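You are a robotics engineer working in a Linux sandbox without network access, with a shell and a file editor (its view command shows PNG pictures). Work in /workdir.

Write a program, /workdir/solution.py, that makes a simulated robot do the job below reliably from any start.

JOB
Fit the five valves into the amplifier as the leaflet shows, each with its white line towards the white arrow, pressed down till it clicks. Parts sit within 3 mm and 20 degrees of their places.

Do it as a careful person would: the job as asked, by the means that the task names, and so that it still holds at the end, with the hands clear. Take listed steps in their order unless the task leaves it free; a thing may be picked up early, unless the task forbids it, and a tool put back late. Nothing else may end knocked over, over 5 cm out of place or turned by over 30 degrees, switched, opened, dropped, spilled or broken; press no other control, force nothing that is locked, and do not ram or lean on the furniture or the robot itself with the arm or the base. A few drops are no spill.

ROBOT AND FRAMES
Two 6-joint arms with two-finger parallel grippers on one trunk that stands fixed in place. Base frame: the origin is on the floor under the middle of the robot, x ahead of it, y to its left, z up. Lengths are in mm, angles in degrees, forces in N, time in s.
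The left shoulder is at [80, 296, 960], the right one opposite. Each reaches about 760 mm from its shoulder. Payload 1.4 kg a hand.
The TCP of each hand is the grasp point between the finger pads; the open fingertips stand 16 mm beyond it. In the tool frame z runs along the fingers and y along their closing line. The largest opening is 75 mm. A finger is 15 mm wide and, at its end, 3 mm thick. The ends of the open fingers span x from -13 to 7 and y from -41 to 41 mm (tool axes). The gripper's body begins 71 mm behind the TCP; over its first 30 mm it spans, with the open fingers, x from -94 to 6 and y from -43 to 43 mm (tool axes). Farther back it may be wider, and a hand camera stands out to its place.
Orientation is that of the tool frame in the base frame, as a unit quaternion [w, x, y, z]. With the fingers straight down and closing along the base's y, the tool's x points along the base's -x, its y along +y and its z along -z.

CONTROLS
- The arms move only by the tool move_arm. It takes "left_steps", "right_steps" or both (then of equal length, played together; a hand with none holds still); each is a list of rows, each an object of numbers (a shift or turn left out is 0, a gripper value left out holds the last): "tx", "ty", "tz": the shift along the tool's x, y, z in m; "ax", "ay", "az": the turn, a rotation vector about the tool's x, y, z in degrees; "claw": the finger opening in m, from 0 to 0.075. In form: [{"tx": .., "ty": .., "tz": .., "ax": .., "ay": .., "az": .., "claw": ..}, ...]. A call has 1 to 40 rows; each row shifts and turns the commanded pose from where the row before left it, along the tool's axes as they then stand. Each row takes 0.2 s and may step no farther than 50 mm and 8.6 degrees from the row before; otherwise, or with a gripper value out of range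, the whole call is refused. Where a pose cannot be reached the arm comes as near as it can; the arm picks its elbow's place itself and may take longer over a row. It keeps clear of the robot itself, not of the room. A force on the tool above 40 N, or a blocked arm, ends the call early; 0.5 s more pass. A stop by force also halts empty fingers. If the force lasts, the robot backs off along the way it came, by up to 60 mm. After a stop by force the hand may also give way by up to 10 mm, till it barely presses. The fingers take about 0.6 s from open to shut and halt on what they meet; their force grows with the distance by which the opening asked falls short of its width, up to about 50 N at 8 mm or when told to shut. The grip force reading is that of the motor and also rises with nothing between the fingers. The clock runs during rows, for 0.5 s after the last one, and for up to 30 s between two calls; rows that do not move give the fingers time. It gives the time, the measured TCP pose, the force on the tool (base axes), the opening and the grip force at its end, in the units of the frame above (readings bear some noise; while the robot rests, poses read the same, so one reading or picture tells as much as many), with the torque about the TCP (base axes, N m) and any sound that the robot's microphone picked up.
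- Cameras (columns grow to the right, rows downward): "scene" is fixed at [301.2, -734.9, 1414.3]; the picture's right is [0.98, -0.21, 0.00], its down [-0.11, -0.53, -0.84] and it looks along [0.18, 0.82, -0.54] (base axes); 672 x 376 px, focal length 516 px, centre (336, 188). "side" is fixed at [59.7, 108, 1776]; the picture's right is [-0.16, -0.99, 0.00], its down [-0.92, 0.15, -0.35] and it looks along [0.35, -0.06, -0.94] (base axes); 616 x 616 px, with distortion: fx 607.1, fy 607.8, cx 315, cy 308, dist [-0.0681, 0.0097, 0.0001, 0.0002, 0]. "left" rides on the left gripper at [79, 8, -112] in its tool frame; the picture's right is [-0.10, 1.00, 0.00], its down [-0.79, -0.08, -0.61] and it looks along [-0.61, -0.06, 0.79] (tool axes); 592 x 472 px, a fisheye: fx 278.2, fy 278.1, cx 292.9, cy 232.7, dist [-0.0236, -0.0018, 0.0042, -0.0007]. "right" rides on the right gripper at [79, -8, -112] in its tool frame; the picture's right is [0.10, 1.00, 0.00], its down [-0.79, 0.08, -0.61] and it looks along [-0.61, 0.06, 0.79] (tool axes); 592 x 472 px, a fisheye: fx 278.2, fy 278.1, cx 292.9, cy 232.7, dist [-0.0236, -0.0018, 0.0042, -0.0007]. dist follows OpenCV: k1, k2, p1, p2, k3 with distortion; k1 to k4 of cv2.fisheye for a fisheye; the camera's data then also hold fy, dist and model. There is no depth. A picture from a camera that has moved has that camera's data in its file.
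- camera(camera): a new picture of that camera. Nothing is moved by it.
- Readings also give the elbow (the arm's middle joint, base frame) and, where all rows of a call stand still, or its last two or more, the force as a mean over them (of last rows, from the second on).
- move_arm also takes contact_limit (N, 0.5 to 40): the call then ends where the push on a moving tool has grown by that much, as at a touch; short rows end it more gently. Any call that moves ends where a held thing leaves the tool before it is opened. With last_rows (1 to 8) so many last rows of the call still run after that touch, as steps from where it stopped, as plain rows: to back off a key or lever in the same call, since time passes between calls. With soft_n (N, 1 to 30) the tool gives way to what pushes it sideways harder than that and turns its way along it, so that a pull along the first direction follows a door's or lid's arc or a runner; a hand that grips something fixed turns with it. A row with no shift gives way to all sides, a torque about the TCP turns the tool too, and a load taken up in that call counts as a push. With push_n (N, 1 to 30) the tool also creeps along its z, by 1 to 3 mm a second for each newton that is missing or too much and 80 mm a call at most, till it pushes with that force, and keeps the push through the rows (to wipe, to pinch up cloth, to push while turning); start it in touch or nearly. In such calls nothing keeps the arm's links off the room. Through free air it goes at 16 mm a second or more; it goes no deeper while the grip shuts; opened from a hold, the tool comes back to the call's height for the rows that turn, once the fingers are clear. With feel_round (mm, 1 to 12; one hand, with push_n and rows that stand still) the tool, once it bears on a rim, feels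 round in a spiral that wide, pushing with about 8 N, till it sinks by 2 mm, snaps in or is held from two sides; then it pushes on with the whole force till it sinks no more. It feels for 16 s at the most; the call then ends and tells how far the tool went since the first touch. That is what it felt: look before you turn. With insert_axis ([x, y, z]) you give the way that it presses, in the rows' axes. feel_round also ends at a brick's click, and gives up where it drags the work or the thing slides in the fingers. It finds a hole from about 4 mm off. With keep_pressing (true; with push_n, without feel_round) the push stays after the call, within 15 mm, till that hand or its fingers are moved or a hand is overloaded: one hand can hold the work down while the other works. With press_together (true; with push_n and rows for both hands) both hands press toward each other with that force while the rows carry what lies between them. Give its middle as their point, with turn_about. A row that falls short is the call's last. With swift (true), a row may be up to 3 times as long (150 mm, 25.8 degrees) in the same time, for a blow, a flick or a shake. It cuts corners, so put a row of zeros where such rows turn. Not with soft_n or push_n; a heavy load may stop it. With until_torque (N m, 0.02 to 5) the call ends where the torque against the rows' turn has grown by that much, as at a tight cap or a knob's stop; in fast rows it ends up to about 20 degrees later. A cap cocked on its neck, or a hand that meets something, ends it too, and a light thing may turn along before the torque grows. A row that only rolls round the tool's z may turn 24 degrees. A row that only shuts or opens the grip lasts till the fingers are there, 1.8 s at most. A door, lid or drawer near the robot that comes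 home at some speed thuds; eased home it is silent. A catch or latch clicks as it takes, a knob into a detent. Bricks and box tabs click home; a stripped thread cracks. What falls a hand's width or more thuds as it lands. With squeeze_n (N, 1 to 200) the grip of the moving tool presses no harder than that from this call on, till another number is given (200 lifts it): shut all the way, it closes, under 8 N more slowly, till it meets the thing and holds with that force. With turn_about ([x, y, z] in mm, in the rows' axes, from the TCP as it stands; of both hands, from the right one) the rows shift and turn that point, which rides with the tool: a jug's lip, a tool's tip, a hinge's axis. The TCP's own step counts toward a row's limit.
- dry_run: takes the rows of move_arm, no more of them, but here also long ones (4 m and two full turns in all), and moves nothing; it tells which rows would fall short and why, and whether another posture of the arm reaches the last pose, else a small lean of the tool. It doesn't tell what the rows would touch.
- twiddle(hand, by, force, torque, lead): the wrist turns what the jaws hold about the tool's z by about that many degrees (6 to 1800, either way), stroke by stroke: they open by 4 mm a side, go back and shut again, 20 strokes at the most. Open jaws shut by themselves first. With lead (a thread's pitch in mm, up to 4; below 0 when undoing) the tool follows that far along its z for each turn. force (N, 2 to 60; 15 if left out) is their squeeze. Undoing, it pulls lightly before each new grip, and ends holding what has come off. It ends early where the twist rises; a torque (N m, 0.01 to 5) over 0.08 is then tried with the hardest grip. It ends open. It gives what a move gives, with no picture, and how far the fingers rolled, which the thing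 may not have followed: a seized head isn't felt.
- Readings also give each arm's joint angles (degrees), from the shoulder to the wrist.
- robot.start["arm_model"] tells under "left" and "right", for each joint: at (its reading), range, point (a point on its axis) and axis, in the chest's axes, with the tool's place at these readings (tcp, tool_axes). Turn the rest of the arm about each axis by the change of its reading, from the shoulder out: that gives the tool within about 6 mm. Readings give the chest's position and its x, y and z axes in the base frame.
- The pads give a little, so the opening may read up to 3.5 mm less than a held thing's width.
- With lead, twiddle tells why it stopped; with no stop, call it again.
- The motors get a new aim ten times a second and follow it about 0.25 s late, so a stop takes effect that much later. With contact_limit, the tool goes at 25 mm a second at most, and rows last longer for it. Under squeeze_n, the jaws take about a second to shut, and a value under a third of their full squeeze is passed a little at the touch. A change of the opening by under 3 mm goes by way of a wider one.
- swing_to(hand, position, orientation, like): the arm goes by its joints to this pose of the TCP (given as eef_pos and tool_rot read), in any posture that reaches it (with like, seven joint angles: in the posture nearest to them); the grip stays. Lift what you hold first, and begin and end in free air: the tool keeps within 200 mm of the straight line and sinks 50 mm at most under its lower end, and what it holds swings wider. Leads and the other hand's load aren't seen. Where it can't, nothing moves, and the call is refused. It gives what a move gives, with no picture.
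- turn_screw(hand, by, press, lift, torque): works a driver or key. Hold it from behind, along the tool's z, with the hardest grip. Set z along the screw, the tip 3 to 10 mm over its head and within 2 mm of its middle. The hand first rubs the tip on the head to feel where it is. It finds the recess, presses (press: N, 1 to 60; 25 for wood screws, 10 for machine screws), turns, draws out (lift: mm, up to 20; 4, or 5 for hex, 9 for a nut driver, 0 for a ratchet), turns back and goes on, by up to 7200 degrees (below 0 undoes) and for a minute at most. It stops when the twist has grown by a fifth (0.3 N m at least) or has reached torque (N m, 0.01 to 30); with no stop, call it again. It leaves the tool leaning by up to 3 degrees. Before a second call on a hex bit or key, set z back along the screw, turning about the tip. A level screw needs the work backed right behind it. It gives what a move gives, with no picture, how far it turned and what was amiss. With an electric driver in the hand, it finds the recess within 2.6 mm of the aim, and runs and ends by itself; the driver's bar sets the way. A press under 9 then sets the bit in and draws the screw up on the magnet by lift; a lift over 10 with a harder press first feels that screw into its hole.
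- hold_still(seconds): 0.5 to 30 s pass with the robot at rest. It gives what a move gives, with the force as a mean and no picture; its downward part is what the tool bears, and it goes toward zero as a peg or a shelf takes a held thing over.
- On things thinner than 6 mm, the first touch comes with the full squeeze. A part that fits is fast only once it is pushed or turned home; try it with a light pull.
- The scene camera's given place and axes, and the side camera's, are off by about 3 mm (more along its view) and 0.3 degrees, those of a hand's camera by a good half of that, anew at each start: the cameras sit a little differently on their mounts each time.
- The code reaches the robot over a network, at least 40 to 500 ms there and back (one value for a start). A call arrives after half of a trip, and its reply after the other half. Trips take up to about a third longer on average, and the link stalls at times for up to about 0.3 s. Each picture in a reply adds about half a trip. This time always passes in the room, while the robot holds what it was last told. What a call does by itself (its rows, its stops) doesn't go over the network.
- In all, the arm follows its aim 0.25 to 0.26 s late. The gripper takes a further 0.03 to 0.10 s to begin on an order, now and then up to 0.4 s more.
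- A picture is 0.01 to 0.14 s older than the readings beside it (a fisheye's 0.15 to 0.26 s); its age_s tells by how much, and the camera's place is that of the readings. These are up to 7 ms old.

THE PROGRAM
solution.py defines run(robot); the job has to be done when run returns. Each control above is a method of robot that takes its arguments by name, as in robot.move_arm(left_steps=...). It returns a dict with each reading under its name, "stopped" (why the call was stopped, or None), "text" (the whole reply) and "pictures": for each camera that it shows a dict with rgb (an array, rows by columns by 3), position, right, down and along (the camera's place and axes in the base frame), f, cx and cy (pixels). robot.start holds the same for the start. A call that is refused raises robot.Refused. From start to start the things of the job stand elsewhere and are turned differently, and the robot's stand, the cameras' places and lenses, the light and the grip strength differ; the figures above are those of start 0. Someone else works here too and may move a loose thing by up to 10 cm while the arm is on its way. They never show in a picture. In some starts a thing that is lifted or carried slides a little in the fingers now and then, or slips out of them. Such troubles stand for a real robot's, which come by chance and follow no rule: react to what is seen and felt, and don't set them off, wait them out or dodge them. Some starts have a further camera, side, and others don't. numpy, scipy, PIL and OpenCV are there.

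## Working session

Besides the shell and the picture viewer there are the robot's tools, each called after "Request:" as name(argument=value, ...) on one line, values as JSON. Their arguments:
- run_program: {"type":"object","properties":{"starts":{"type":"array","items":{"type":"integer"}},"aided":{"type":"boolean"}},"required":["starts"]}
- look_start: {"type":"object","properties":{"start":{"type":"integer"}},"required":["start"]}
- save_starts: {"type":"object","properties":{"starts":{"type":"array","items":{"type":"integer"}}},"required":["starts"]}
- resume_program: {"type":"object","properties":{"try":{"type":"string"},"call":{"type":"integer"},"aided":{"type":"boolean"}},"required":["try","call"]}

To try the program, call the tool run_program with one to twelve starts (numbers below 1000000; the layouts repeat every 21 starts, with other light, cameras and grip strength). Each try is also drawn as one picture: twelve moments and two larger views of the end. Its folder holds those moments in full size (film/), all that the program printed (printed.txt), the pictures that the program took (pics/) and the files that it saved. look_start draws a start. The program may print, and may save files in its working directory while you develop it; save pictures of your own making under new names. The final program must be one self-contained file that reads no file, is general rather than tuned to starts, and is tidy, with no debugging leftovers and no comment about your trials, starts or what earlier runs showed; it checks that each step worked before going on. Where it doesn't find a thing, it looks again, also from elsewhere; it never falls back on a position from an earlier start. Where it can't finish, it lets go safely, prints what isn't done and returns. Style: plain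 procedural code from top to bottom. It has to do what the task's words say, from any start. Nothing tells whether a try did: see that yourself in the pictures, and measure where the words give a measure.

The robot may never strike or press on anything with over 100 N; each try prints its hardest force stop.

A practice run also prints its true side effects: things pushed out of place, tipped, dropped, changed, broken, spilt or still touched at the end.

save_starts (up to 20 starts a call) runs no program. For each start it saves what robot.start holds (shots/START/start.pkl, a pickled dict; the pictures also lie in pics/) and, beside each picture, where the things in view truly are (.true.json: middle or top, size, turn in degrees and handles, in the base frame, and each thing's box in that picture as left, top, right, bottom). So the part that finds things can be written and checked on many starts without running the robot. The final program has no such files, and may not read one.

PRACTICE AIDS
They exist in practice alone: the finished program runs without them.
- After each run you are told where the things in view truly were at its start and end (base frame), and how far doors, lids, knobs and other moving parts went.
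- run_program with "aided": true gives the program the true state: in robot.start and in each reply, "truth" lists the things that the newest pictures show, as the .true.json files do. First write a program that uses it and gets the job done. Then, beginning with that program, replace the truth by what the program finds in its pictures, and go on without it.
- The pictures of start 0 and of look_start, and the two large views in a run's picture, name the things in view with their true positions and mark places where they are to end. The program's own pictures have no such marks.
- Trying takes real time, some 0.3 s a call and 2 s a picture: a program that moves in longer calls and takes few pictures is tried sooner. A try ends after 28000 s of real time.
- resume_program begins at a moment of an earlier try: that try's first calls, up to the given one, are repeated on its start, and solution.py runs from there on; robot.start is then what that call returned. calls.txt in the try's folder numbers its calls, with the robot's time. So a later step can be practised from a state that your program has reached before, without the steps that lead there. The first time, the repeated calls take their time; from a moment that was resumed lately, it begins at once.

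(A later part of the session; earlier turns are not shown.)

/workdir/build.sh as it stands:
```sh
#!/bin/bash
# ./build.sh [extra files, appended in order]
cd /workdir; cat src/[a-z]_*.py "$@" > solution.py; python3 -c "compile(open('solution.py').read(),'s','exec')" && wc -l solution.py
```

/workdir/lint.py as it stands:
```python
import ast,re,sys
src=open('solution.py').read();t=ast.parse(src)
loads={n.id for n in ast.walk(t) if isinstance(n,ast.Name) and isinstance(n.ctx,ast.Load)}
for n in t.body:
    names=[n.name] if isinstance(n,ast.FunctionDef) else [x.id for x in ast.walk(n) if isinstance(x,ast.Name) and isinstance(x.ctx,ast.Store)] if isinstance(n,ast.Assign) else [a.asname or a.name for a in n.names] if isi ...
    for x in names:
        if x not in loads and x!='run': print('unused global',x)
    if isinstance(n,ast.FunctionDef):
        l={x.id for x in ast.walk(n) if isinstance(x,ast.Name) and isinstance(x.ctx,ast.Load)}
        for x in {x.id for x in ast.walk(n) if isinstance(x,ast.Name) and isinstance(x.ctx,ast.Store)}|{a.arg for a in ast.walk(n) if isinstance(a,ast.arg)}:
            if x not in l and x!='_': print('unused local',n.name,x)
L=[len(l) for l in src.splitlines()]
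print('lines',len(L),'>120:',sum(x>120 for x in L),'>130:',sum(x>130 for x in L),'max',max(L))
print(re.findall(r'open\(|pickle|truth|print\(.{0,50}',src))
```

```bash
cd /workdir && cut -c1-190 runs/034_start259/log.txt | grep -v "pic " | head -90
```

```text
 720.2  find_amp 1
 779.6  survey
 914.4  VALVES [('po', [318.0, 123.0, 805.0], 's'), ('po', [382.0, 308.0, 806.0], 's'), ('re', [549.0, 201.0, 811.0], 's'), ('sm', [379.0, -46.0, 772.0], 'L')] {'xy': array([432., 178.]), 'y
 914.4  fill_socket 1
 914.4   advance ('small', array([406.8, -50.1, 772.1])) 1
 914.4    inspect right ('small', array([406.8, -50.1, 772.1])) 38.5
 961.4     see sm [408.5 -52.8 771.6] [-56.9   6.5] [0.44] False err [2.8 0.5 1. ] tilt 90 z 758 dyaw 91
 961.4     see po [318.2 121.8 760.8] [-0.  -0.3] [0.42] True err [0.9 1.2 1.3] tilt 0 z 760 dyaw -3
 961.4    plan ('small', array([408. , -51.9, 771.1])) ..
 961.4    plan -> [10.3, 'right', 'az-5/t2', ['[ 381.8 -216.   760. ]', np.int64(-90)]]
 961.4    pick_up right ('small', array([408. , -51.9, 771.1])) az-5/t2
 973.2     see sm [407.7 -54.4 775.3] [-56.8   7.2] [0.53] False err [ 2.  -0.8  4.3] tilt 90 z 758 dyaw -90
 977.4     see sm [408.5 -54.8 776.1] [-56.8   7.6] [0.5] False err [ 2.8 -1.   5.2] tilt 90 z 758 dyaw -90
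 981.2     see sm [408.5 -53.7 776. ] [-56.8   7.7] [0.48] False err [2.8 0.1 5.3] tilt 90 z 758 dyaw -90
 985.1     see sm [408.2 -53.2 775.8] [-56.8   7.2] [0.53] False err [2.5 0.3 5.1] tilt 90 z 758 dyaw -89
 988.9     see sm [407.9 -53.5 775.8] [-56.8   7.6] [0.51] False err [2.2 0.3 5.1] tilt 90 z 758 dyaw 90
 996.9     load [-113.5   32.8  -11.4] ax [-56.9   6.7] ln 83 [0.32, 0.3] g [-45.3   0.1  16.2] w 19.5 err [1.4 0.4 6.3] tilt 89 z 789 dyaw 90
 996.9    put_down right [ 381.8 -188.   770.5] [ 0. -1.  0.] [0.9 0.  0.4]
1004.4     load [-138.  -101.8  -23.4] ax [ -1.  -57.3] ln 179 [0.23, 0.22] g [-44.8   0.1  16.7] w 19.5 err [-0.4 -0.5  3.9] tilt 89 z 780 dyaw 90
1008.8     load [-140.7 -101.8  -32.6] ax [ -0.  -57.3] ln 180 [0.23, 0.27] g [-44.5   0.4  17. ] w 19.5 err [-0.7  0.6  4. ] tilt 90 z 771 dyaw 90
1011.5     touch_down right 44
1024.4     let_go right 55.8
1029.5   advance ('small', array([ 384.4, -187.6,  770.5])) 1
1029.5    inspect right ('small', array([ 384.4, -187.6,  770.5])) 14.6
1035.9     see sm [ 383.6 -187.5  772.9] [  0.3 -57.3] [0.46] False err [-1.7  0.5  3.4] tilt 90 z 757 dyaw -90
1035.9    plan ('small', array([ 383.2, -187.8,  773.4])) ..
1035.9    plan -> [1.3, 'right', 'az-90/t30', None]
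1035.9    pick_up right ('small', array([ 383.2, -187.8,  773.4])) az-90/t30
1049.8     see sm [ 384.9 -186.7  769. ] [ -0.2 -57.3] [0.44] False err [-0.6  1.2 -0.7] tilt 90 z 757 dyaw -91
1054.5     see sm [ 384.6 -187.1  768.8] [  0.8 -57.3] [0.43] False err [-0.5  0.9 -1.1] tilt 90 z 757 dyaw -90
1058.8     see sm [ 385.1 -187.1  768.7] [  0.1 -57.3] [0.42] False err [-0.3  0.9 -1.3] tilt 90 z 757 dyaw -90
1062.7     see sm [ 385.2 -187.1  768.1] [ -0.  -57.3] [0.45] False err [-0.3  0.9 -1.7] tilt 90 z 757 dyaw -91
1066.7     see sm [ 384.7 -187.5  768.4] [  1.  -57.3] [0.45] False err [-0.3  0.5 -1.7] tilt 90 z 757 dyaw -89
1074.8     load [-136.2  -99.4  -15.2] ax [ -0.1 -57.3] ln -1 [0.4, 0.41] g [33.2 -0.1 35.7] w 19.7 err [-0.2  0.9 -1.1] tilt 89 z 793 dyaw -90
1074.8    plan_staging right ..
1074.8    plan_staging -> [11.0, '[380.3 -56.  760. ]', '[-0.7 -0.7  0. ]']
1074.8    put_down right [380.3 -56.  760. ] [0. 0. 1.] [-0.7 -0.7  0. ]
1083.2     load [-146.1   33.8  -36.9] ax [ 1.5 -0.7] ln 46 [0.31, 0.33] g [34.2  0.4 35.3] w 19.7 err [ 5.3 -1.2  2.1] tilt 1 z 781 dyaw -87
1087.2     load [-144.4   29.5  -42.5] ax [1.7 0.8] ln 46 [0.32, 0.33] g [34.6 -0.3 34.8] w 19.7 err [ 5.  -1.7  3.5] tilt 1 z 774 dyaw -88
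1091.3     touch_down right 44
1105.6     let_go right 55.8
1110.7   advance ('small', array([382.1, -56.2, 760. ])) 1
1110.7    inspect right ('small', array([382.1, -56.2, 760. ])) 37.1
1117.0     see sm [378.  -57.1 764. ] [-0.2 -0.3] [0.47] False err [-0.7 -1.8  4. ] tilt 0 z 760 dyaw -3
1117.0     see po [319.3 120.7 762.6] [ 0.4 -0.1] [0.45] True err [ 1.5 -0.4  3.1] tilt 0 z 760 dyaw -3
1123.9     see sm [377.5 -56.9 764.4] [-0.3  0.6] [0.47] False err [-1.3 -1.2  4.4] tilt 0 z 760 dyaw 9
1123.9    plan ('small', array([377.5, -56.9, 764.4])) ..
1123.9    plan -> [5.8, 'right', 'az130/t30', None]
1123.9    pick_up right ('small', array([377.5, -56.9, 764.4])) az130/t30
1135.7     see sm [379.5 -55.3 763. ] [ 0.8 -0.3] [0.47] True err [ 1.3 -0.   3. ] tilt 0 z 760 dyaw -1
1139.9     see sm [379.3 -55.3 763. ] [ 0.1 -0.5] [0.41] True err [ 0.7 -0.1  3. ] tilt 0 z 760 dyaw -1
1144.0     see sm [379.4 -54.8 763. ] [ 0.7 -0.1] [0.39] True err [1.1 0.6 3. ] tilt 0 z 760 dyaw -1
1147.9     see sm [379.7 -54.5 762.5] [ 0.8 -0.2] [0.39] True err [1.5 0.8 2.4] tilt 0 z 760 dyaw -1
1155.9     load [-140.1   32.   -24. ] ax [ 1.2 -0.8] ln 135 [0.48, 0.49] g [23.4  0.3 42.6] w 19.9 err [ 1.1 -0.1  4. ] tilt 0 z 792 dyaw -1
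1155.9    plan_staging right ..
1155.9    plan_staging -> [9.9, '[415.9 -55.1 760. ]', '[-1.   0.1  0. ]']
1155.9    plan_insert right 1
1155.9    plan_insert -> [2.2, '[-1. -0.  0.]']
1155.9    insert right 1 [-1. -0.  0.]
1172.9     land right [521.1 -86.1 820. ] [-1. -0.  0.]
1172.9      load [-4.2  3.8 22.3] ax [-1.   0.2] ln 6 [0.48, 0.49, 0.38] g [24.   0.3 41.4] w 19.9 err [-0.3 -0.   0.3] tilt 1 z 842 dyaw 2
1179.3      load [-0.5  1.9  9.5] ax [-0.4 -0.2] ln 2 [0.47, 0.48, 0.31] g [23.5  0.4 41.8] w 19.9 err [-0.4  0.8 -0.5] tilt 1 z 830 dyaw 2
1183.5      load [0.3 0.1 0.3] ax [-0.3 -0.1] ln 2 [0.47, 0.47, 0.29] g [24.   0.3 42.1] w 19.9 err [-0.5  0.1 -0.7] tilt 1 z 820 dyaw 2
1183.5     press_home right [521.1 -86.1 820. ] [-1. -0.  0.]
1186.8      press 1 bend 2 [-0.5  0.8 -0.9] [ 0.1 -0.2 -0.2] [-2.6, 0.0, 2.8]
1188.4      press 3 bend 4 [-0.5  1.  -2.6] [ 0.2 -0.1 -0.1] [0.5, 1.2, 5.2]
1190.0      press 5 bend 6 [-0.6  1.3 -4.2] [ 0.2  0.  -0. ] [-5.7, -3.0, 6.9]
1191.5      press 7 bend 7 [-1.2  1.  -5.6] [ 0.1  0.2 -0. ] [-1.8, -0.5, 9.9]
1191.5      HEARD snap
1193.1      press 9 bend 9 [-1.4  1.2 -9.7] [0.2 0.3 0. ] [-0.5, 0.9, 11.8]
1195.0     let_go right 31.8
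1200.2     sits_home right ('small', array([521.1, -86.1, 812.8]))
1200.2     sits_home -> True
1200.2  END real 481 [array([-0.1, -0.4,  0.4,  2.1,  0.3, -0.3, -0.4,  0.3,  2.8]), array([-0.4,  0.4, -0.5,  1.8, -2.3,  1.8,  0.4, -0.3,  2.5])] {'xy': array([ 521.7, -144.1]), 'yaw': np.
```

Request:
resume_program(try="032_start259", call=480, aided=true)

```text
start 259: the program ran to its end; ended at 1462 s after 202 calls; force stops 0; side effects: none; picture: runs/035_start259/film.png
truly, at the start (base frame, mm): small preamp valve middle [397.0, 117.0, 809.0], turned -65.0 degrees; small preamp valve middle [397.0, 227.0, 809.0], turned -120.0 degrees; brown based power valve middle [326.0, 117.0, 803.0], turned -40.0 degrees; brown based power valve middle [388.0, 305.0, 803.0], turned 160.0 degrees; tall rectifier valve middle [563.0, 195.0, 814.0], turned -19.0 degrees; valve rack middle [442.0, 175.0, 774.0], turned -90.0 degrees; valve amplifier middle [550.0, -150.0, 815.0], turned -90.0 degrees; memory stick middle [595.0, 335.0, 764.0], turned 70.0 degrees; computer mouse middle [147.0, 593.0, 783.0], turned 8.0 degrees; mouse button middle [135.0, 616.0, 794.0], slid to -0.0 (shut 0.0, open 1.0); scroll wheel middle [147.0, 629.0, 786.0], turned to 0.0 degrees (shut 0.0, open 360.0)
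truly, at the end (base frame, mm): small preamp valve middle [526.0, -92.0, 841.0], turned -90.0 degrees; small preamp valve middle [528.0, -50.0, 841.0], turned -91.0 degrees; brown based power valve middle [326.0, 117.0, 803.0], turned -40.0 degrees; brown based power valve middle [388.0, 305.0, 803.0], turned 160.0 degrees; tall rectifier valve middle [563.0, 195.0, 814.0], turned -19.0 degrees; valve amplifier middle [550.0, -150.0, 815.0], turned -90.0 degrees; valve rack middle [442.0, 175.0, 774.0], turned -90.0 degrees; amplifier leaflet middle [775.0, -90.0, 893.0], turned -90.0 degrees; drive pedal footswitch middle [594.0, -365.0, 806.0], slid to -0.0 (shut 0.0, open 2.0); drive gain knob middle [666.0, -348.0, 803.0], turned to 135.0 degrees (shut 0.0, open 270.0); drive pedal middle [630.0, -365.0, 778.0], turned -90.0 degrees; drive tone knob middle [666.0, -382.0, 803.0], turned to 135.0 degrees (shut 0.0, open 270.0); memory stick middle [595.0, 335.0, 764.0], turned 70.0 degrees; patch lead plug middle [699.0, -381.0, 778.0], turned -90.0 degrees; echo pedal footswitch middle [594.0, -485.0, 806.0], slid to -0.0 (shut 0.0, open 2.0); echo time knob middle [666.0, -468.0, 803.0], turned to 135.0 degrees (shut 0.0, open 270.0)
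truly, parts that move: mouse button slides from 0 (shut) to 1 (open) mm: -0 at the start, -0 to -0 on the way, -0 at the end; scroll wheel turns from 0 (shut) to 360 (open) degrees: 0 at the start, 0 to 0 on the way, 0 at the end; drive pedal footswitch slides from 0 (shut) to 2 (open) mm: -0 at the start, -0 to -0 on the way, -0 at the end; drive gain knob turns from 0 (shut) to 270 (open) degrees: 135 at the start, 135 to 135 on the way, 135 at the end; drive tone knob turns from 0 (shut) to 270 (open) degrees: 135 at the start, 135 to 135 on the way, 135 at the end; forward arrow key slides from 0 (shut) to 2 (open) mm: -0 at the start, -0 to -0 on the way, -0 at the end; echo pedal footswitch slides from 0 (shut) to 2 (open) mm: -0 at the start, -0 to -0 on the way, -0 at the end; echo time knob turns from 0 (shut) to 270 (open) degrees: 135 at the start, 135 to 135 on the way, 135 at the end
True
```

```bash
cd /workdir && cut -c1-170 runs/035_start259/log.txt | grep -E "VALVES|pick_up|put_down|insert|HEARD|STOP|FAILED|survey|END" | head -40; ./build.sh && python3 lint.py; cp solution.py solution_v8_final.py; rm -rf src_v8; cp -r src src_v8
```

```text
1058.0  survey
1191.6  VALVES [('po', [317.0, 122.0, 805.0], 's'), ('po', [374.0, 310.0, 803.0], 's'), ('re', [549.0, 202.0, 811.0], 's'), ('sm', [390.0, -61.0, 768.0], 'L')] {'xy': arr
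1238.8    pick_up right ('small', array([363.1, -74.1, 773.8])) az19/t26
1270.1    put_down right [ 389.6 -162.3  770.5] [-0.3  0.9  0. ] [-0. -0.  1.]
1310.6    pick_up right ('small', array([ 386.5, -161. ,  774.4])) az111/t30
1347.6    put_down right [379.8 -55.5 760. ] [0. 0. 1.] [-0.6 -0.8  0. ]
1390.4    pick_up right ('small', array([380.9, -58.6, 761.9])) az70/t30
1420.4    plan_insert right 1
1420.4    plan_insert -> [0.6, '[-1. -0.  0.]']
1420.4    insert right 1 [-1. -0.  0.]
1453.3      HEARD snap
1461.8  END real 423 [array([-0.2, -0.4,  0.5,  2.1,  0.3, -0.4, -0.2,  0.8,  3.1]), array([-0.3,  0.6, -0.5,  1.5, -2.4,  2. ,  0.2, -0.8,  3.4])] {'xy': array([ 521.6, 
1521 solution.py
lines 1521 >120: 0 >130: 0 max 120
['print("Not done: the amplifier\'s sockets were not found,', 'print("Not done: no valve is fitted in", ", ".join(f"V{i', 'print("All five valves have clicked home.")']
```

```bash
cd /workdir && sed -n 1,420p solution.py
```

```text
"""Fit five valves into the amplifier, in the leaflet's order, white lines towards the arrows.

Lengths are in mm and angles in degrees, in the robot's base frame. All seeing is done with the
two hand cameras, by fitting outline models of the amplifier and the valves to their pictures.
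"""
from itertools import product

import cv2
import numpy as np
from scipy.optimize import least_squares
from scipy.spatial.transform import Rotation

UP = np.array([0.0, 0.0, 1.0])
CAMERA = np.array([79.0, 0.0, -112.0])  # a hand's camera in its tool frame
SQUEEZE = 8  # fingers are told to shut only this far beyond a valve's width, so as not to flick one that slips
TABLE, RACK_TOP, RACK_SEAT, CHASSIS = 760.0, 788.0, 781.0, 812.8

# The sockets V1 to V5: the valve that the leaflet shows in each, and its place along the row.
ORDER = ["small", "small", "power", "power", "rectifier"]
SOCKET_Y = [100.0, 58.0, 8.0, -44.0, -97.0]
RING = {"small": (820.0, 11.5, 7.07), "power": (824.2, 16.1, 10.6), "rectifier": (824.2, 16.1, 10.6)}

# Each valve from its pins up. Outlines are (height, radius) along the glass, the getter dome, the base and the
# plates; rims are the circles of dome, mica discs and base. line is the white line on the side (from, to, radius,
# half width), stripe its continuation over the top, and plain the evidence at which it counts as seen. tint is the
# range of the base's warmth, lying the height of the middle and the slope of the axis when it lies on its side.
SHAPE = {
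    "small": dict(
        height=56, radius=10.5, width=19.8, grip=46, lying=(10.5, 0), tint=(-0.15, 0.15), plain=0.19,
        outlines=[[(9, 10.65), (46, 10.5), (50, 9.7), (54, 7)], [(47, 8.5), (50, 7.8), (53, 5)],
                  [(21, 6.95), (35, 6.9)]],
        rims=[(45.8, 8.9), (37.6, 8.8), (18.7, 8.9), (7.5, 8.6)],
        line=(9.1, 45, 10.2, 1.35), stripe=[(47, 10.3), (50, 9.7), (52.3, 8.5), (54, 7), (55.2, 4.8)]),
    "power": dict(
        height=87, radius=16, width=27.6, grip=72, lying=(15, -2), tint=(0.25, 0.7), plain=0.35,
        outlines=[[(35, 14.6), (75, 14.3), (82, 11), (86, 5.6)], [(77.5, 13), (81, 10.4), (84.5, 6.6)],
                  [(13, 15.5), (33, 15.9)], [(45, 9.5), (60, 9.4)]],
        rims=[(78.3, 12.1), (66.6, 11.9), (39.4, 12), (32.6, 14.3), (13.2, 15.5)],
        line=(12.1, 32.6, 15.9, 2), stripe=[(78.5, 13), (82, 11), (84, 8.7), (86, 5.6), (86.7, 3)]),
    "rectifier": dict(
        height=108, radius=21.5, width=41, grip=74, lying=(22, 6), tint=(-0.15, 0.2), plain=0.35,
        outlines=[[(35, 14.7), (48, 17.5), (62, 20.6), (72, 21.2), (84, 18.8), (94, 16.4), (101, 12.5)],
                  [(100, 12.5), (104, 9.3), (107, 6.4)], [(14, 15.7), (33, 15.7)], [(46, 11.8), (84, 11.6)]],
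        rims=[(100.4, 12), (89.1, 12.3), (39.8, 11.5), (33.7, 14.6), (13.4, 15.4)],
        line=(12.7, 33.5, 16, 1.9), stripe=[(103, 11), (104.5, 9.5), (106, 7.5), (107.2, 5.2), (107.8, 3)]),
}


# ---------------------------------------------------------------- geometry

def spin(vector):
    """The rotation matrix of a rotation vector in degrees."""
    return Rotation.from_rotvec(np.array(vector, float), degrees=True).as_matrix()


def spin_of(matrix):
    return Rotation.from_matrix(matrix).as_rotvec(degrees=True)


def rx(angle):
    c, s = np.cos(np.radians(angle)), np.sin(np.radians(angle))
    return np.array([[1, 0, 0], [0, c, -s], [0, s, c]])


def ry(angle):
    c, s = np.cos(np.radians(angle)), np.sin(np.radians(angle))
    return np.array([[c, 0, s], [0, 1, 0], [-s, 0, c]])


def rz(angle):
    c, s = np.cos(np.radians(angle)), np.sin(np.radians(angle))
    return np.array([[c, -s, 0], [s, c, 0], [0, 0, 1]])


def unit(v):
    return v / (np.linalg.norm(v, axis=-1, keepdims=True) + 1e-9)


def heading(angle):
    """The level unit vector (or vectors) of a compass angle."""
    a = np.radians(angle)
    return np.stack([np.cos(a), np.sin(a), 0 * a], -1)


def bearing(v):
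    return np.degrees(np.arctan2(v[1], v[0]))


def wrap(angle):
    return (angle + 180) % 360 - 180


def tool(azimuth, tilt):
    """Fingers leaning from straight down towards the azimuth, closing level."""
    return rz(azimuth) @ ry(180 - tilt)


def azimuth_of(R):
    return bearing(R[:, 1]) - 90


def tilt_of(R):
    return np.degrees(np.arccos(np.clip(-R[2, 2], -1, 1)))


def align(a, b):
    """The smallest rotation that takes direction a to direction b."""
    normal = np.cross(a, b)
    return spin(unit(normal) * np.degrees(np.arctan2(np.linalg.norm(normal), a @ b)))


# ---------------------------------------------------------------- the arms

SIDE = {"left": 1, "right": -1}
LOWEST, HIGHEST = np.array([-148, -88, 24, -88, 2, -118]), np.array([173, 118, 153, 88, 178, 118])
STIFFNESS = np.array([80, 80, 80, 10, 10, 10])  # N m per radian
JOB = {}  # the robot, its newest readings, the arms, and all that has been found on the table


def forward(hand, q):
    """The tool's pose at six joint angles."""
    s = SIDE[hand]
    R = rz(-s * q[0])
    p = (60, 300 * s, 960) + R @ (20, 0, 0)
    for bend, link in ((q[1], (0, 0, 264)), (q[2] - 90, (245, 0, 60)), (q[3], (74, 0, 0))):
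        R = R @ ry(bend)
        p = p + R @ link
    R = R @ rz(s * (q[4] - 90)) @ rx(-s * q[5])
    return p + R @ (166.3, 0, -44), R @ ry(90)


def inverse(hand, p, R):
    """The joint angles for a pose of the tool; out of reach, those of the stretched arm."""
    s, upper, fore = SIDE[hand], 264, np.hypot(245, 60)
    wrist = p - R @ (44, 0, 166.3) - (60, 300 * s, 960)
    M = rz(-bearing(wrist)) @ R @ ry(-90)
    pitch, yaw = bearing((M[0, 0], -M[2, 0])), np.degrees(np.arcsin(np.clip(M[1, 0], -1, 1)))
    roll = bearing((rz(-yaw) @ ry(-pitch) @ M)[1:, 1])
    out = np.hypot(*wrist[:2]) - 20 - 74 * np.cos(np.radians(pitch))
    up = wrist[2] + 74 * np.sin(np.radians(pitch))
    d = np.clip(np.hypot(out, up), 40, upper + fore - 0.01)
    lift = bearing((up, out)) - np.degrees(np.arccos((upper ** 2 + d * d - fore ** 2) / (2 * upper * d)))
    elbow = 180 + bearing((245, 60)) - np.degrees(np.arccos((upper ** 2 + fore ** 2 - d * d) / (2 * upper * fore)))
    return np.array([-s * bearing(wrist), lift, elbow, pitch - lift - elbow + 90, 90 + s * yaw, -s * roll])


def margin(q):
    """The degrees left to the nearest joint limit; those of the stretching elbow gain little reach, and count half."""
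    return min(((q - LOWEST) * (1, 1, 0.5, 1, 1, 1)).min(), (HIGHEST - q).min())


def shoulder(arm):
    return np.array([60, 300 * SIDE[arm["hand"]], 960])


def reading(arm, name):
    return JOB["readings"][arm["hand"] + "_" + name]


def read_pose(arm):
    w, x, y, z = reading(arm, "tool_rot")
    return np.array(reading(arm, "eef_pos"), float), Rotation.from_quat([x, y, z, w]).as_matrix()


def read_joints(arm):
    return np.delete(reading(arm, "joint angles"), 2)


def play(q):
    """The degrees by which each joint trails its command; the shoulder's friction grows with its load."""
    return np.array([0.24, 0.85 + np.sin(np.radians(abs(q[1]))), 0.72, 0.72, 0.6, 0.55])


def true_pose(arm, q=None):
    """Where the tool really is: the readings, corrected by the arm's calibration and its latest sighting."""
    p, R = forward(arm["hand"], (read_joints(arm) if q is None else q) + arm["offsets"][:6])
    return p + arm["offsets"][6:] + arm["shift"], arm["twist"] @ R


def joints_for(arm, p, R):
    return inverse(arm["hand"], p - arm["offsets"][6:] - arm["shift"], arm["twist"].T @ R) - arm["offsets"][:6]


def within_reach(arm, p, R):
    """Joint angles for a pose, which is drawn in if the arm would be too stretched, or out if too folded."""
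    way = unit((shoulder(arm) - p) * (1, 1, 0)) * np.sign(90 - joints_for(arm, p, R)[2])
    for drawn in range(0, 200, 2):
        q = joints_for(arm, p + drawn * way, R)
        if LOWEST[2] + 12 < q[2] < HIGHEST[2] - 6:
            break
    return np.clip(q, LOWEST + 5, HIGHEST - 5)


def calibrate():
    """Fit the amplifier's place and each arm's joint offsets and base shift to all sightings so far."""
    amp, arms = JOB["amp"], JOB["arms"]

    def misfit(x):
        amp.update(xy=x[:2], yaw=x[2])
        parts = []
        for arm, offsets in zip(arms, x[3:].reshape(2, 9)):
            arm.update(offsets=offsets, shift=np.zeros(3), twist=np.eye(3))
            parts.append(offsets / (1, 1.5, 2, 2.5, 2.5, 2.5, 4, 4, 4))
            for q, place, attitude in arm["sightings"]:
                p, R = true_pose(arm, q)
                parts += [(p - on_amp(amp, place)) / 3, spin_of(R @ (rz(x[2]) @ attitude).T)]
        return np.concatenate(parts)

    guess = np.r_[amp["xy"], amp["yaw"], arms[0]["offsets"], arms[1]["offsets"]]
    misfit(least_squares(misfit, guess, loss="soft_l1", f_scale=2, x_scale="jac", max_nfev=8).x)


def play_rows(arm, rows, **options):
    """Run rows of one arm; False if it fell short, or if the robot stopped, which resets the aim of both arms."""
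    for i in range(0, len(rows), 40):
        JOB["readings"] = JOB["robot"].move_arm(**{arm["hand"] + "_steps": rows[i:i + 40]}, **options)
        JOB["clicked"] |= "snap" in str(JOB["readings"].get("heard"))
        if JOB["readings"]["stopped"] or "out of reach" in JOB["readings"]["text"]:
            for each in JOB["arms"] if JOB["readings"]["stopped"] else [arm]:
                each.update(aim=read_pose(each), adrift=True)
            return False
    return True


def command(arm, path, rest=3):
    """Aim at joint angles one after the other, and rest at the last."""
    rows = []
    for q in path:
        (p0, R0), (p, R) = arm["aim"], forward(arm["hand"], q)
        turn = spin_of(R0.T @ R)
        n = 1 + int(max(np.linalg.norm(p - p0) / 45, np.linalg.norm(turn) / 8))
        for i in range(n):
            shift = (p - p0) @ R0 @ spin(turn * i / n) / n / 1000
            rows.append(dict(zip(("tx", "ty", "tz", "ax", "ay", "az"), map(float, [*shift, *turn / n]))))
        arm["aim"] = (p, R)
    return play_rows(arm, rows + [{}] * rest)


def follow(arm, path, rest=3):
    """Go through joint angles, leading each joint by its play so that it really gets there."""
    way = np.clip(np.diff([read_joints(arm), *path], axis=0) / 0.08, -1, 1)
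    if not command(arm, path + arm["trim"] + play(path[-1]) * way, rest):
        return False
    missed = path[-1] - read_joints(arm)
    if rest and np.abs(missed).max() < 1:
        arm["trim"] = np.clip(arm["trim"] + 0.15 * missed * np.abs(way[-1]), -0.6, 0.6)
    return True


def straight(arm, start, end, pace):
    """Joint angles along the straight line between two poses."""
    (p0, R0), (p, R) = start, end
    turn = spin_of(R @ R0.T)
    n = 1 + int(max(np.linalg.norm(p - p0) / pace, np.linalg.norm(turn) * 4 / pace))
    return [within_reach(arm, p0 + s * (p - p0), spin(s * turn) @ R0) for s in np.arange(1, n + 1) / n]


def glide(arm, p, R, pace=8, tries=1):
    """Go straight to a pose nearby; further tries take out what the readings show to be left."""
    for _ in range(tries):
        if not follow(arm, np.array(straight(arm, true_pose(arm), (p, R), pace))):
            return False
        if np.linalg.norm(true_pose(arm)[0] - p) < 0.6:
            break
    return True


def rise(arm, height, pace=8):
    p, R = true_pose(arm)
    return glide(arm, p + height * UP, R, pace)


def travel(arm, p, R):
    """Go up, across and down to a pose, no higher than what stands in between asks for."""
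    start, things = true_pose(arm), obstacles(stray=0 if arm["load"] else 80)
    for level in np.arange(max(start[0][2], p[2]), 1100, 15).tolist() + [1100]:
        top, over = (np.r_[start[0][:2], level], start[1]), (np.r_[p[:2], level], R)
        a, b = within_reach(arm, *top), within_reach(arm, *over)
        across = np.linspace(a, b, 2 + int(np.max(np.abs(b - a) / (3.5, 3.5, 3.5, 6, 6, 6))))
        points = np.vstack([hand_points(arm, reading(arm, "gripper_width")), load_points(arm)])
        if all(clearance(points, *true_pose(arm, q), things) > 20 for q in across):
            break
    if not follow(arm, np.array(straight(arm, start, top, 20)), rest=0):
        return False
    if arm["adrift"]:
        # After a stop the robot's aim is known only roughly; a swing sets it anew.
        x, y, z, w = Rotation.from_matrix(arm["aim"][1]).as_quat().tolist()
        try:
            JOB["readings"] = JOB["robot"].swing_to(hand=arm["hand"], position=arm["aim"][0].tolist(),
                                                    orientation=[w, x, y, z])
            arm["adrift"] = False
        except JOB["robot"].Refused:
            pass
    return follow(arm, np.array([*across[1:], *straight(arm, over, (p, R), 15)]))


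def park(arm):
    side = SIDE[arm["hand"]]
    p = np.array([330.0, 440 * side, 1030])
    return np.linalg.norm(true_pose(arm)[0] - p) < 50 or travel(arm, p, tool(25 * side, 25))


def set_opening(arm, width):
    return play_rows(arm, [{"claw": float(min(width, 75)) / 1000}] * 6, squeeze_n=40)


def leaning(arm, q, force):
    """The aim at which the soft joints, held at q, press down with this force (N)."""
    p = forward(arm["hand"], q)[0]
    levers = np.array([forward(arm["hand"], q + np.degrees(1e-4) * e)[0] - p for e in np.eye(6)]) / 0.1
    return q + np.degrees(levers @ -UP * force / STIFFNESS)


def bend(arm, q, force):
    """The angle by which the aim strays from the tool when it presses down; from about 20 the robot soon stops."""
    return np.linalg.norm(spin_of(forward(arm["hand"], leaning(arm, q, force))[1] @ forward(arm["hand"], q)[1].T))


def sinking(arm, p, R):
    """The aim that makes the hand sink to a pose, with the joints' play taken up."""
    q = joints_for(arm, p, R)
    return q + arm["trim"] + play(q) * np.clip((q - joints_for(arm, p + UP, R)) / 0.04, -1, 1)


# ---------------------------------------------------------------- pictures

def project(cam, points):
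    d = (points - cam["p"]) @ cam["R"]
    r = np.hypot(d[..., 0], d[..., 1]) + 1e-9
    t = np.arctan2(r, d[..., 2])
    k, t2 = cam["k"], np.minimum(t * t, 2.0)
    scale = t * (1 + t2 * (k[0] + t2 * (k[1] + t2 * (k[2] + t2 * k[3])))) / r
    return d[..., :2] * scale[..., None] * cam["f"] + cam["c"]


def sample(image, uv):
    """The image's values at pixel positions (rows of them); zero outside."""
    uv = uv.astype(np.float32)
    return np.concatenate([cv2.remap(image, uv[i:i + 30000], None, cv2.INTER_LINEAR)
                           for i in range(0, len(uv), 30000)])


def blur(image, sigma):
    return cv2.GaussianBlur(image, (0, 0), sigma)


def slopes(image):
    return np.dstack([cv2.Scharr(image, cv2.CV_32F, 1, 0), cv2.Scharr(image, cv2.CV_32F, 0, 1)]) / 32


def moved(cam, shift, turn, about):
    Q = spin(turn)
    return dict(cam, p=Q @ (cam["p"] - about) + about + shift, R=Q @ cam["R"])


def finger_points(opening, side, steps):
    """Points along the four edges of a finger, in the tool frame."""
    return np.array([(x, side * (opening / 2 + y), 16 - 64 * s) for s in np.linspace(0, 1, steps)
                     for x in (7 - 3 * s, -13 - 52 * s) for y in (0, 3 + 27 * s)])


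def hand_parts(opening):
    """The corners of the two fingers, the gripper's body and its camera, in the tool frame."""
    body = [(x, y, z) for x in (-94, 6) for y in np.linspace(-75, 75, 7) for z in (-71, -110)]
    camera = [(x, y, z) for x in (0, 100) for y in (-28, 28) for z in (-100, -140)]
    return [finger_points(opening, 1, 5), finger_points(opening, -1, 5), np.array(body), np.array(camera)]


def hide(cam, parts):
    """Leave out of a picture what lies within the hulls of these sets of points."""
    free = np.ones(cam["free"].shape, np.uint8)
    for part in parts:
        cv2.fillConvexPoly(free, cv2.convexHull(project(cam, part).astype(np.int32)), 0)
    cam["free"] = cam["free"] * cv2.erode(free, np.ones((3, 3)), borderValue=0)
    cam["clear"] = cv2.erode(cam["free"], np.ones((7, 7)))


def develop(picture, tcp, rot, opening):
    """A camera record with the maps that the models are fitted to."""
    u, _, v = np.linalg.svd(np.array([picture["right"], picture["down"], picture["along"]], float).T)
    cam = dict(p=np.array(picture["position"], float), R=u @ v, k=picture["dist"], tcp=tcp,
               f=np.array([picture["f"], picture["fy"]]), c=np.array([picture["cx"], picture["cy"]]))
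    rgb = blur(picture["rgb"].astype(np.float32), 0.6)
    cam["free"] = cv2.circle(np.zeros(rgb.shape[:2], np.float32), [int(x) for x in cam["c"]], 291, 1, -1)
    hide(cam, [part @ rot.T + tcp for part in hand_parts(opening)[:3]])
    cam["grey"] = rgb.mean(2)
    cam["light"] = np.log(cam["grey"] + 12)
    cam["warmth"] = blur((rgb[..., 0] - rgb[..., 2]) / (rgb[..., 0] + rgb[..., 2] + 10), 0.5)
    cam["warmth"] -= np.median(cam["warmth"][(cam["free"] == 0) & (cam["grey"] > 20)])  # the hand is neutral grey
    # Edge strength by direction, as a doubled angle, so that an edge counts whichever side is brighter.
    level = ((cam["grey"] + 12) / blur(cam["grey"] + 12, 2.0))[..., None]
    g = np.stack([slopes(cam["light"]) * level, 3.5 * slopes(cam["warmth"]) * level ** 2])
    energy = (g ** 2).sum((0, 3))
    field = np.dstack([(g[..., 0] ** 2 - g[..., 1] ** 2).sum(0), 2 * (g[..., 0] * g[..., 1]).sum(0)])
    cam["edges"] = field * (cam["free"] / (energy * 0.5 + blur(energy, 2.0) + 0.03 ** 2))[..., None]
    return cam


def from_above(cam, image, low, high, z, step):
    """The image laid on a level plane: rows along x, columns along y."""
    x, y = np.meshgrid(np.arange(low[0], high[0], step), np.arange(low[1], high[1], step), indexing="ij")
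    return sample(image, project(cam, np.dstack([x, y, np.full(x.shape, z)])))


# ---------------------------------------------------------------- the amplifier

def on_amp(amp, local):
    """Base-frame points from points given by the row of sockets (x back, y along it, z as in the base)."""
    return np.asarray(local, float) @ rz(amp["yaw"]).T + (*amp["xy"], 0)


def socket_top(amp, index):
    return on_amp(amp, (0, SOCKET_Y[index], RING[ORDER[index]][0]))


def socket_hull(amp, index):
    top, outer, _ = RING[ORDER[index]]
    return np.vstack([on_amp(amp, (0, SOCKET_Y[index], z)) + (outer + 0.7) * heading(np.arange(0, 360, 30))
                      for z in (CHASSIS, top)])
```

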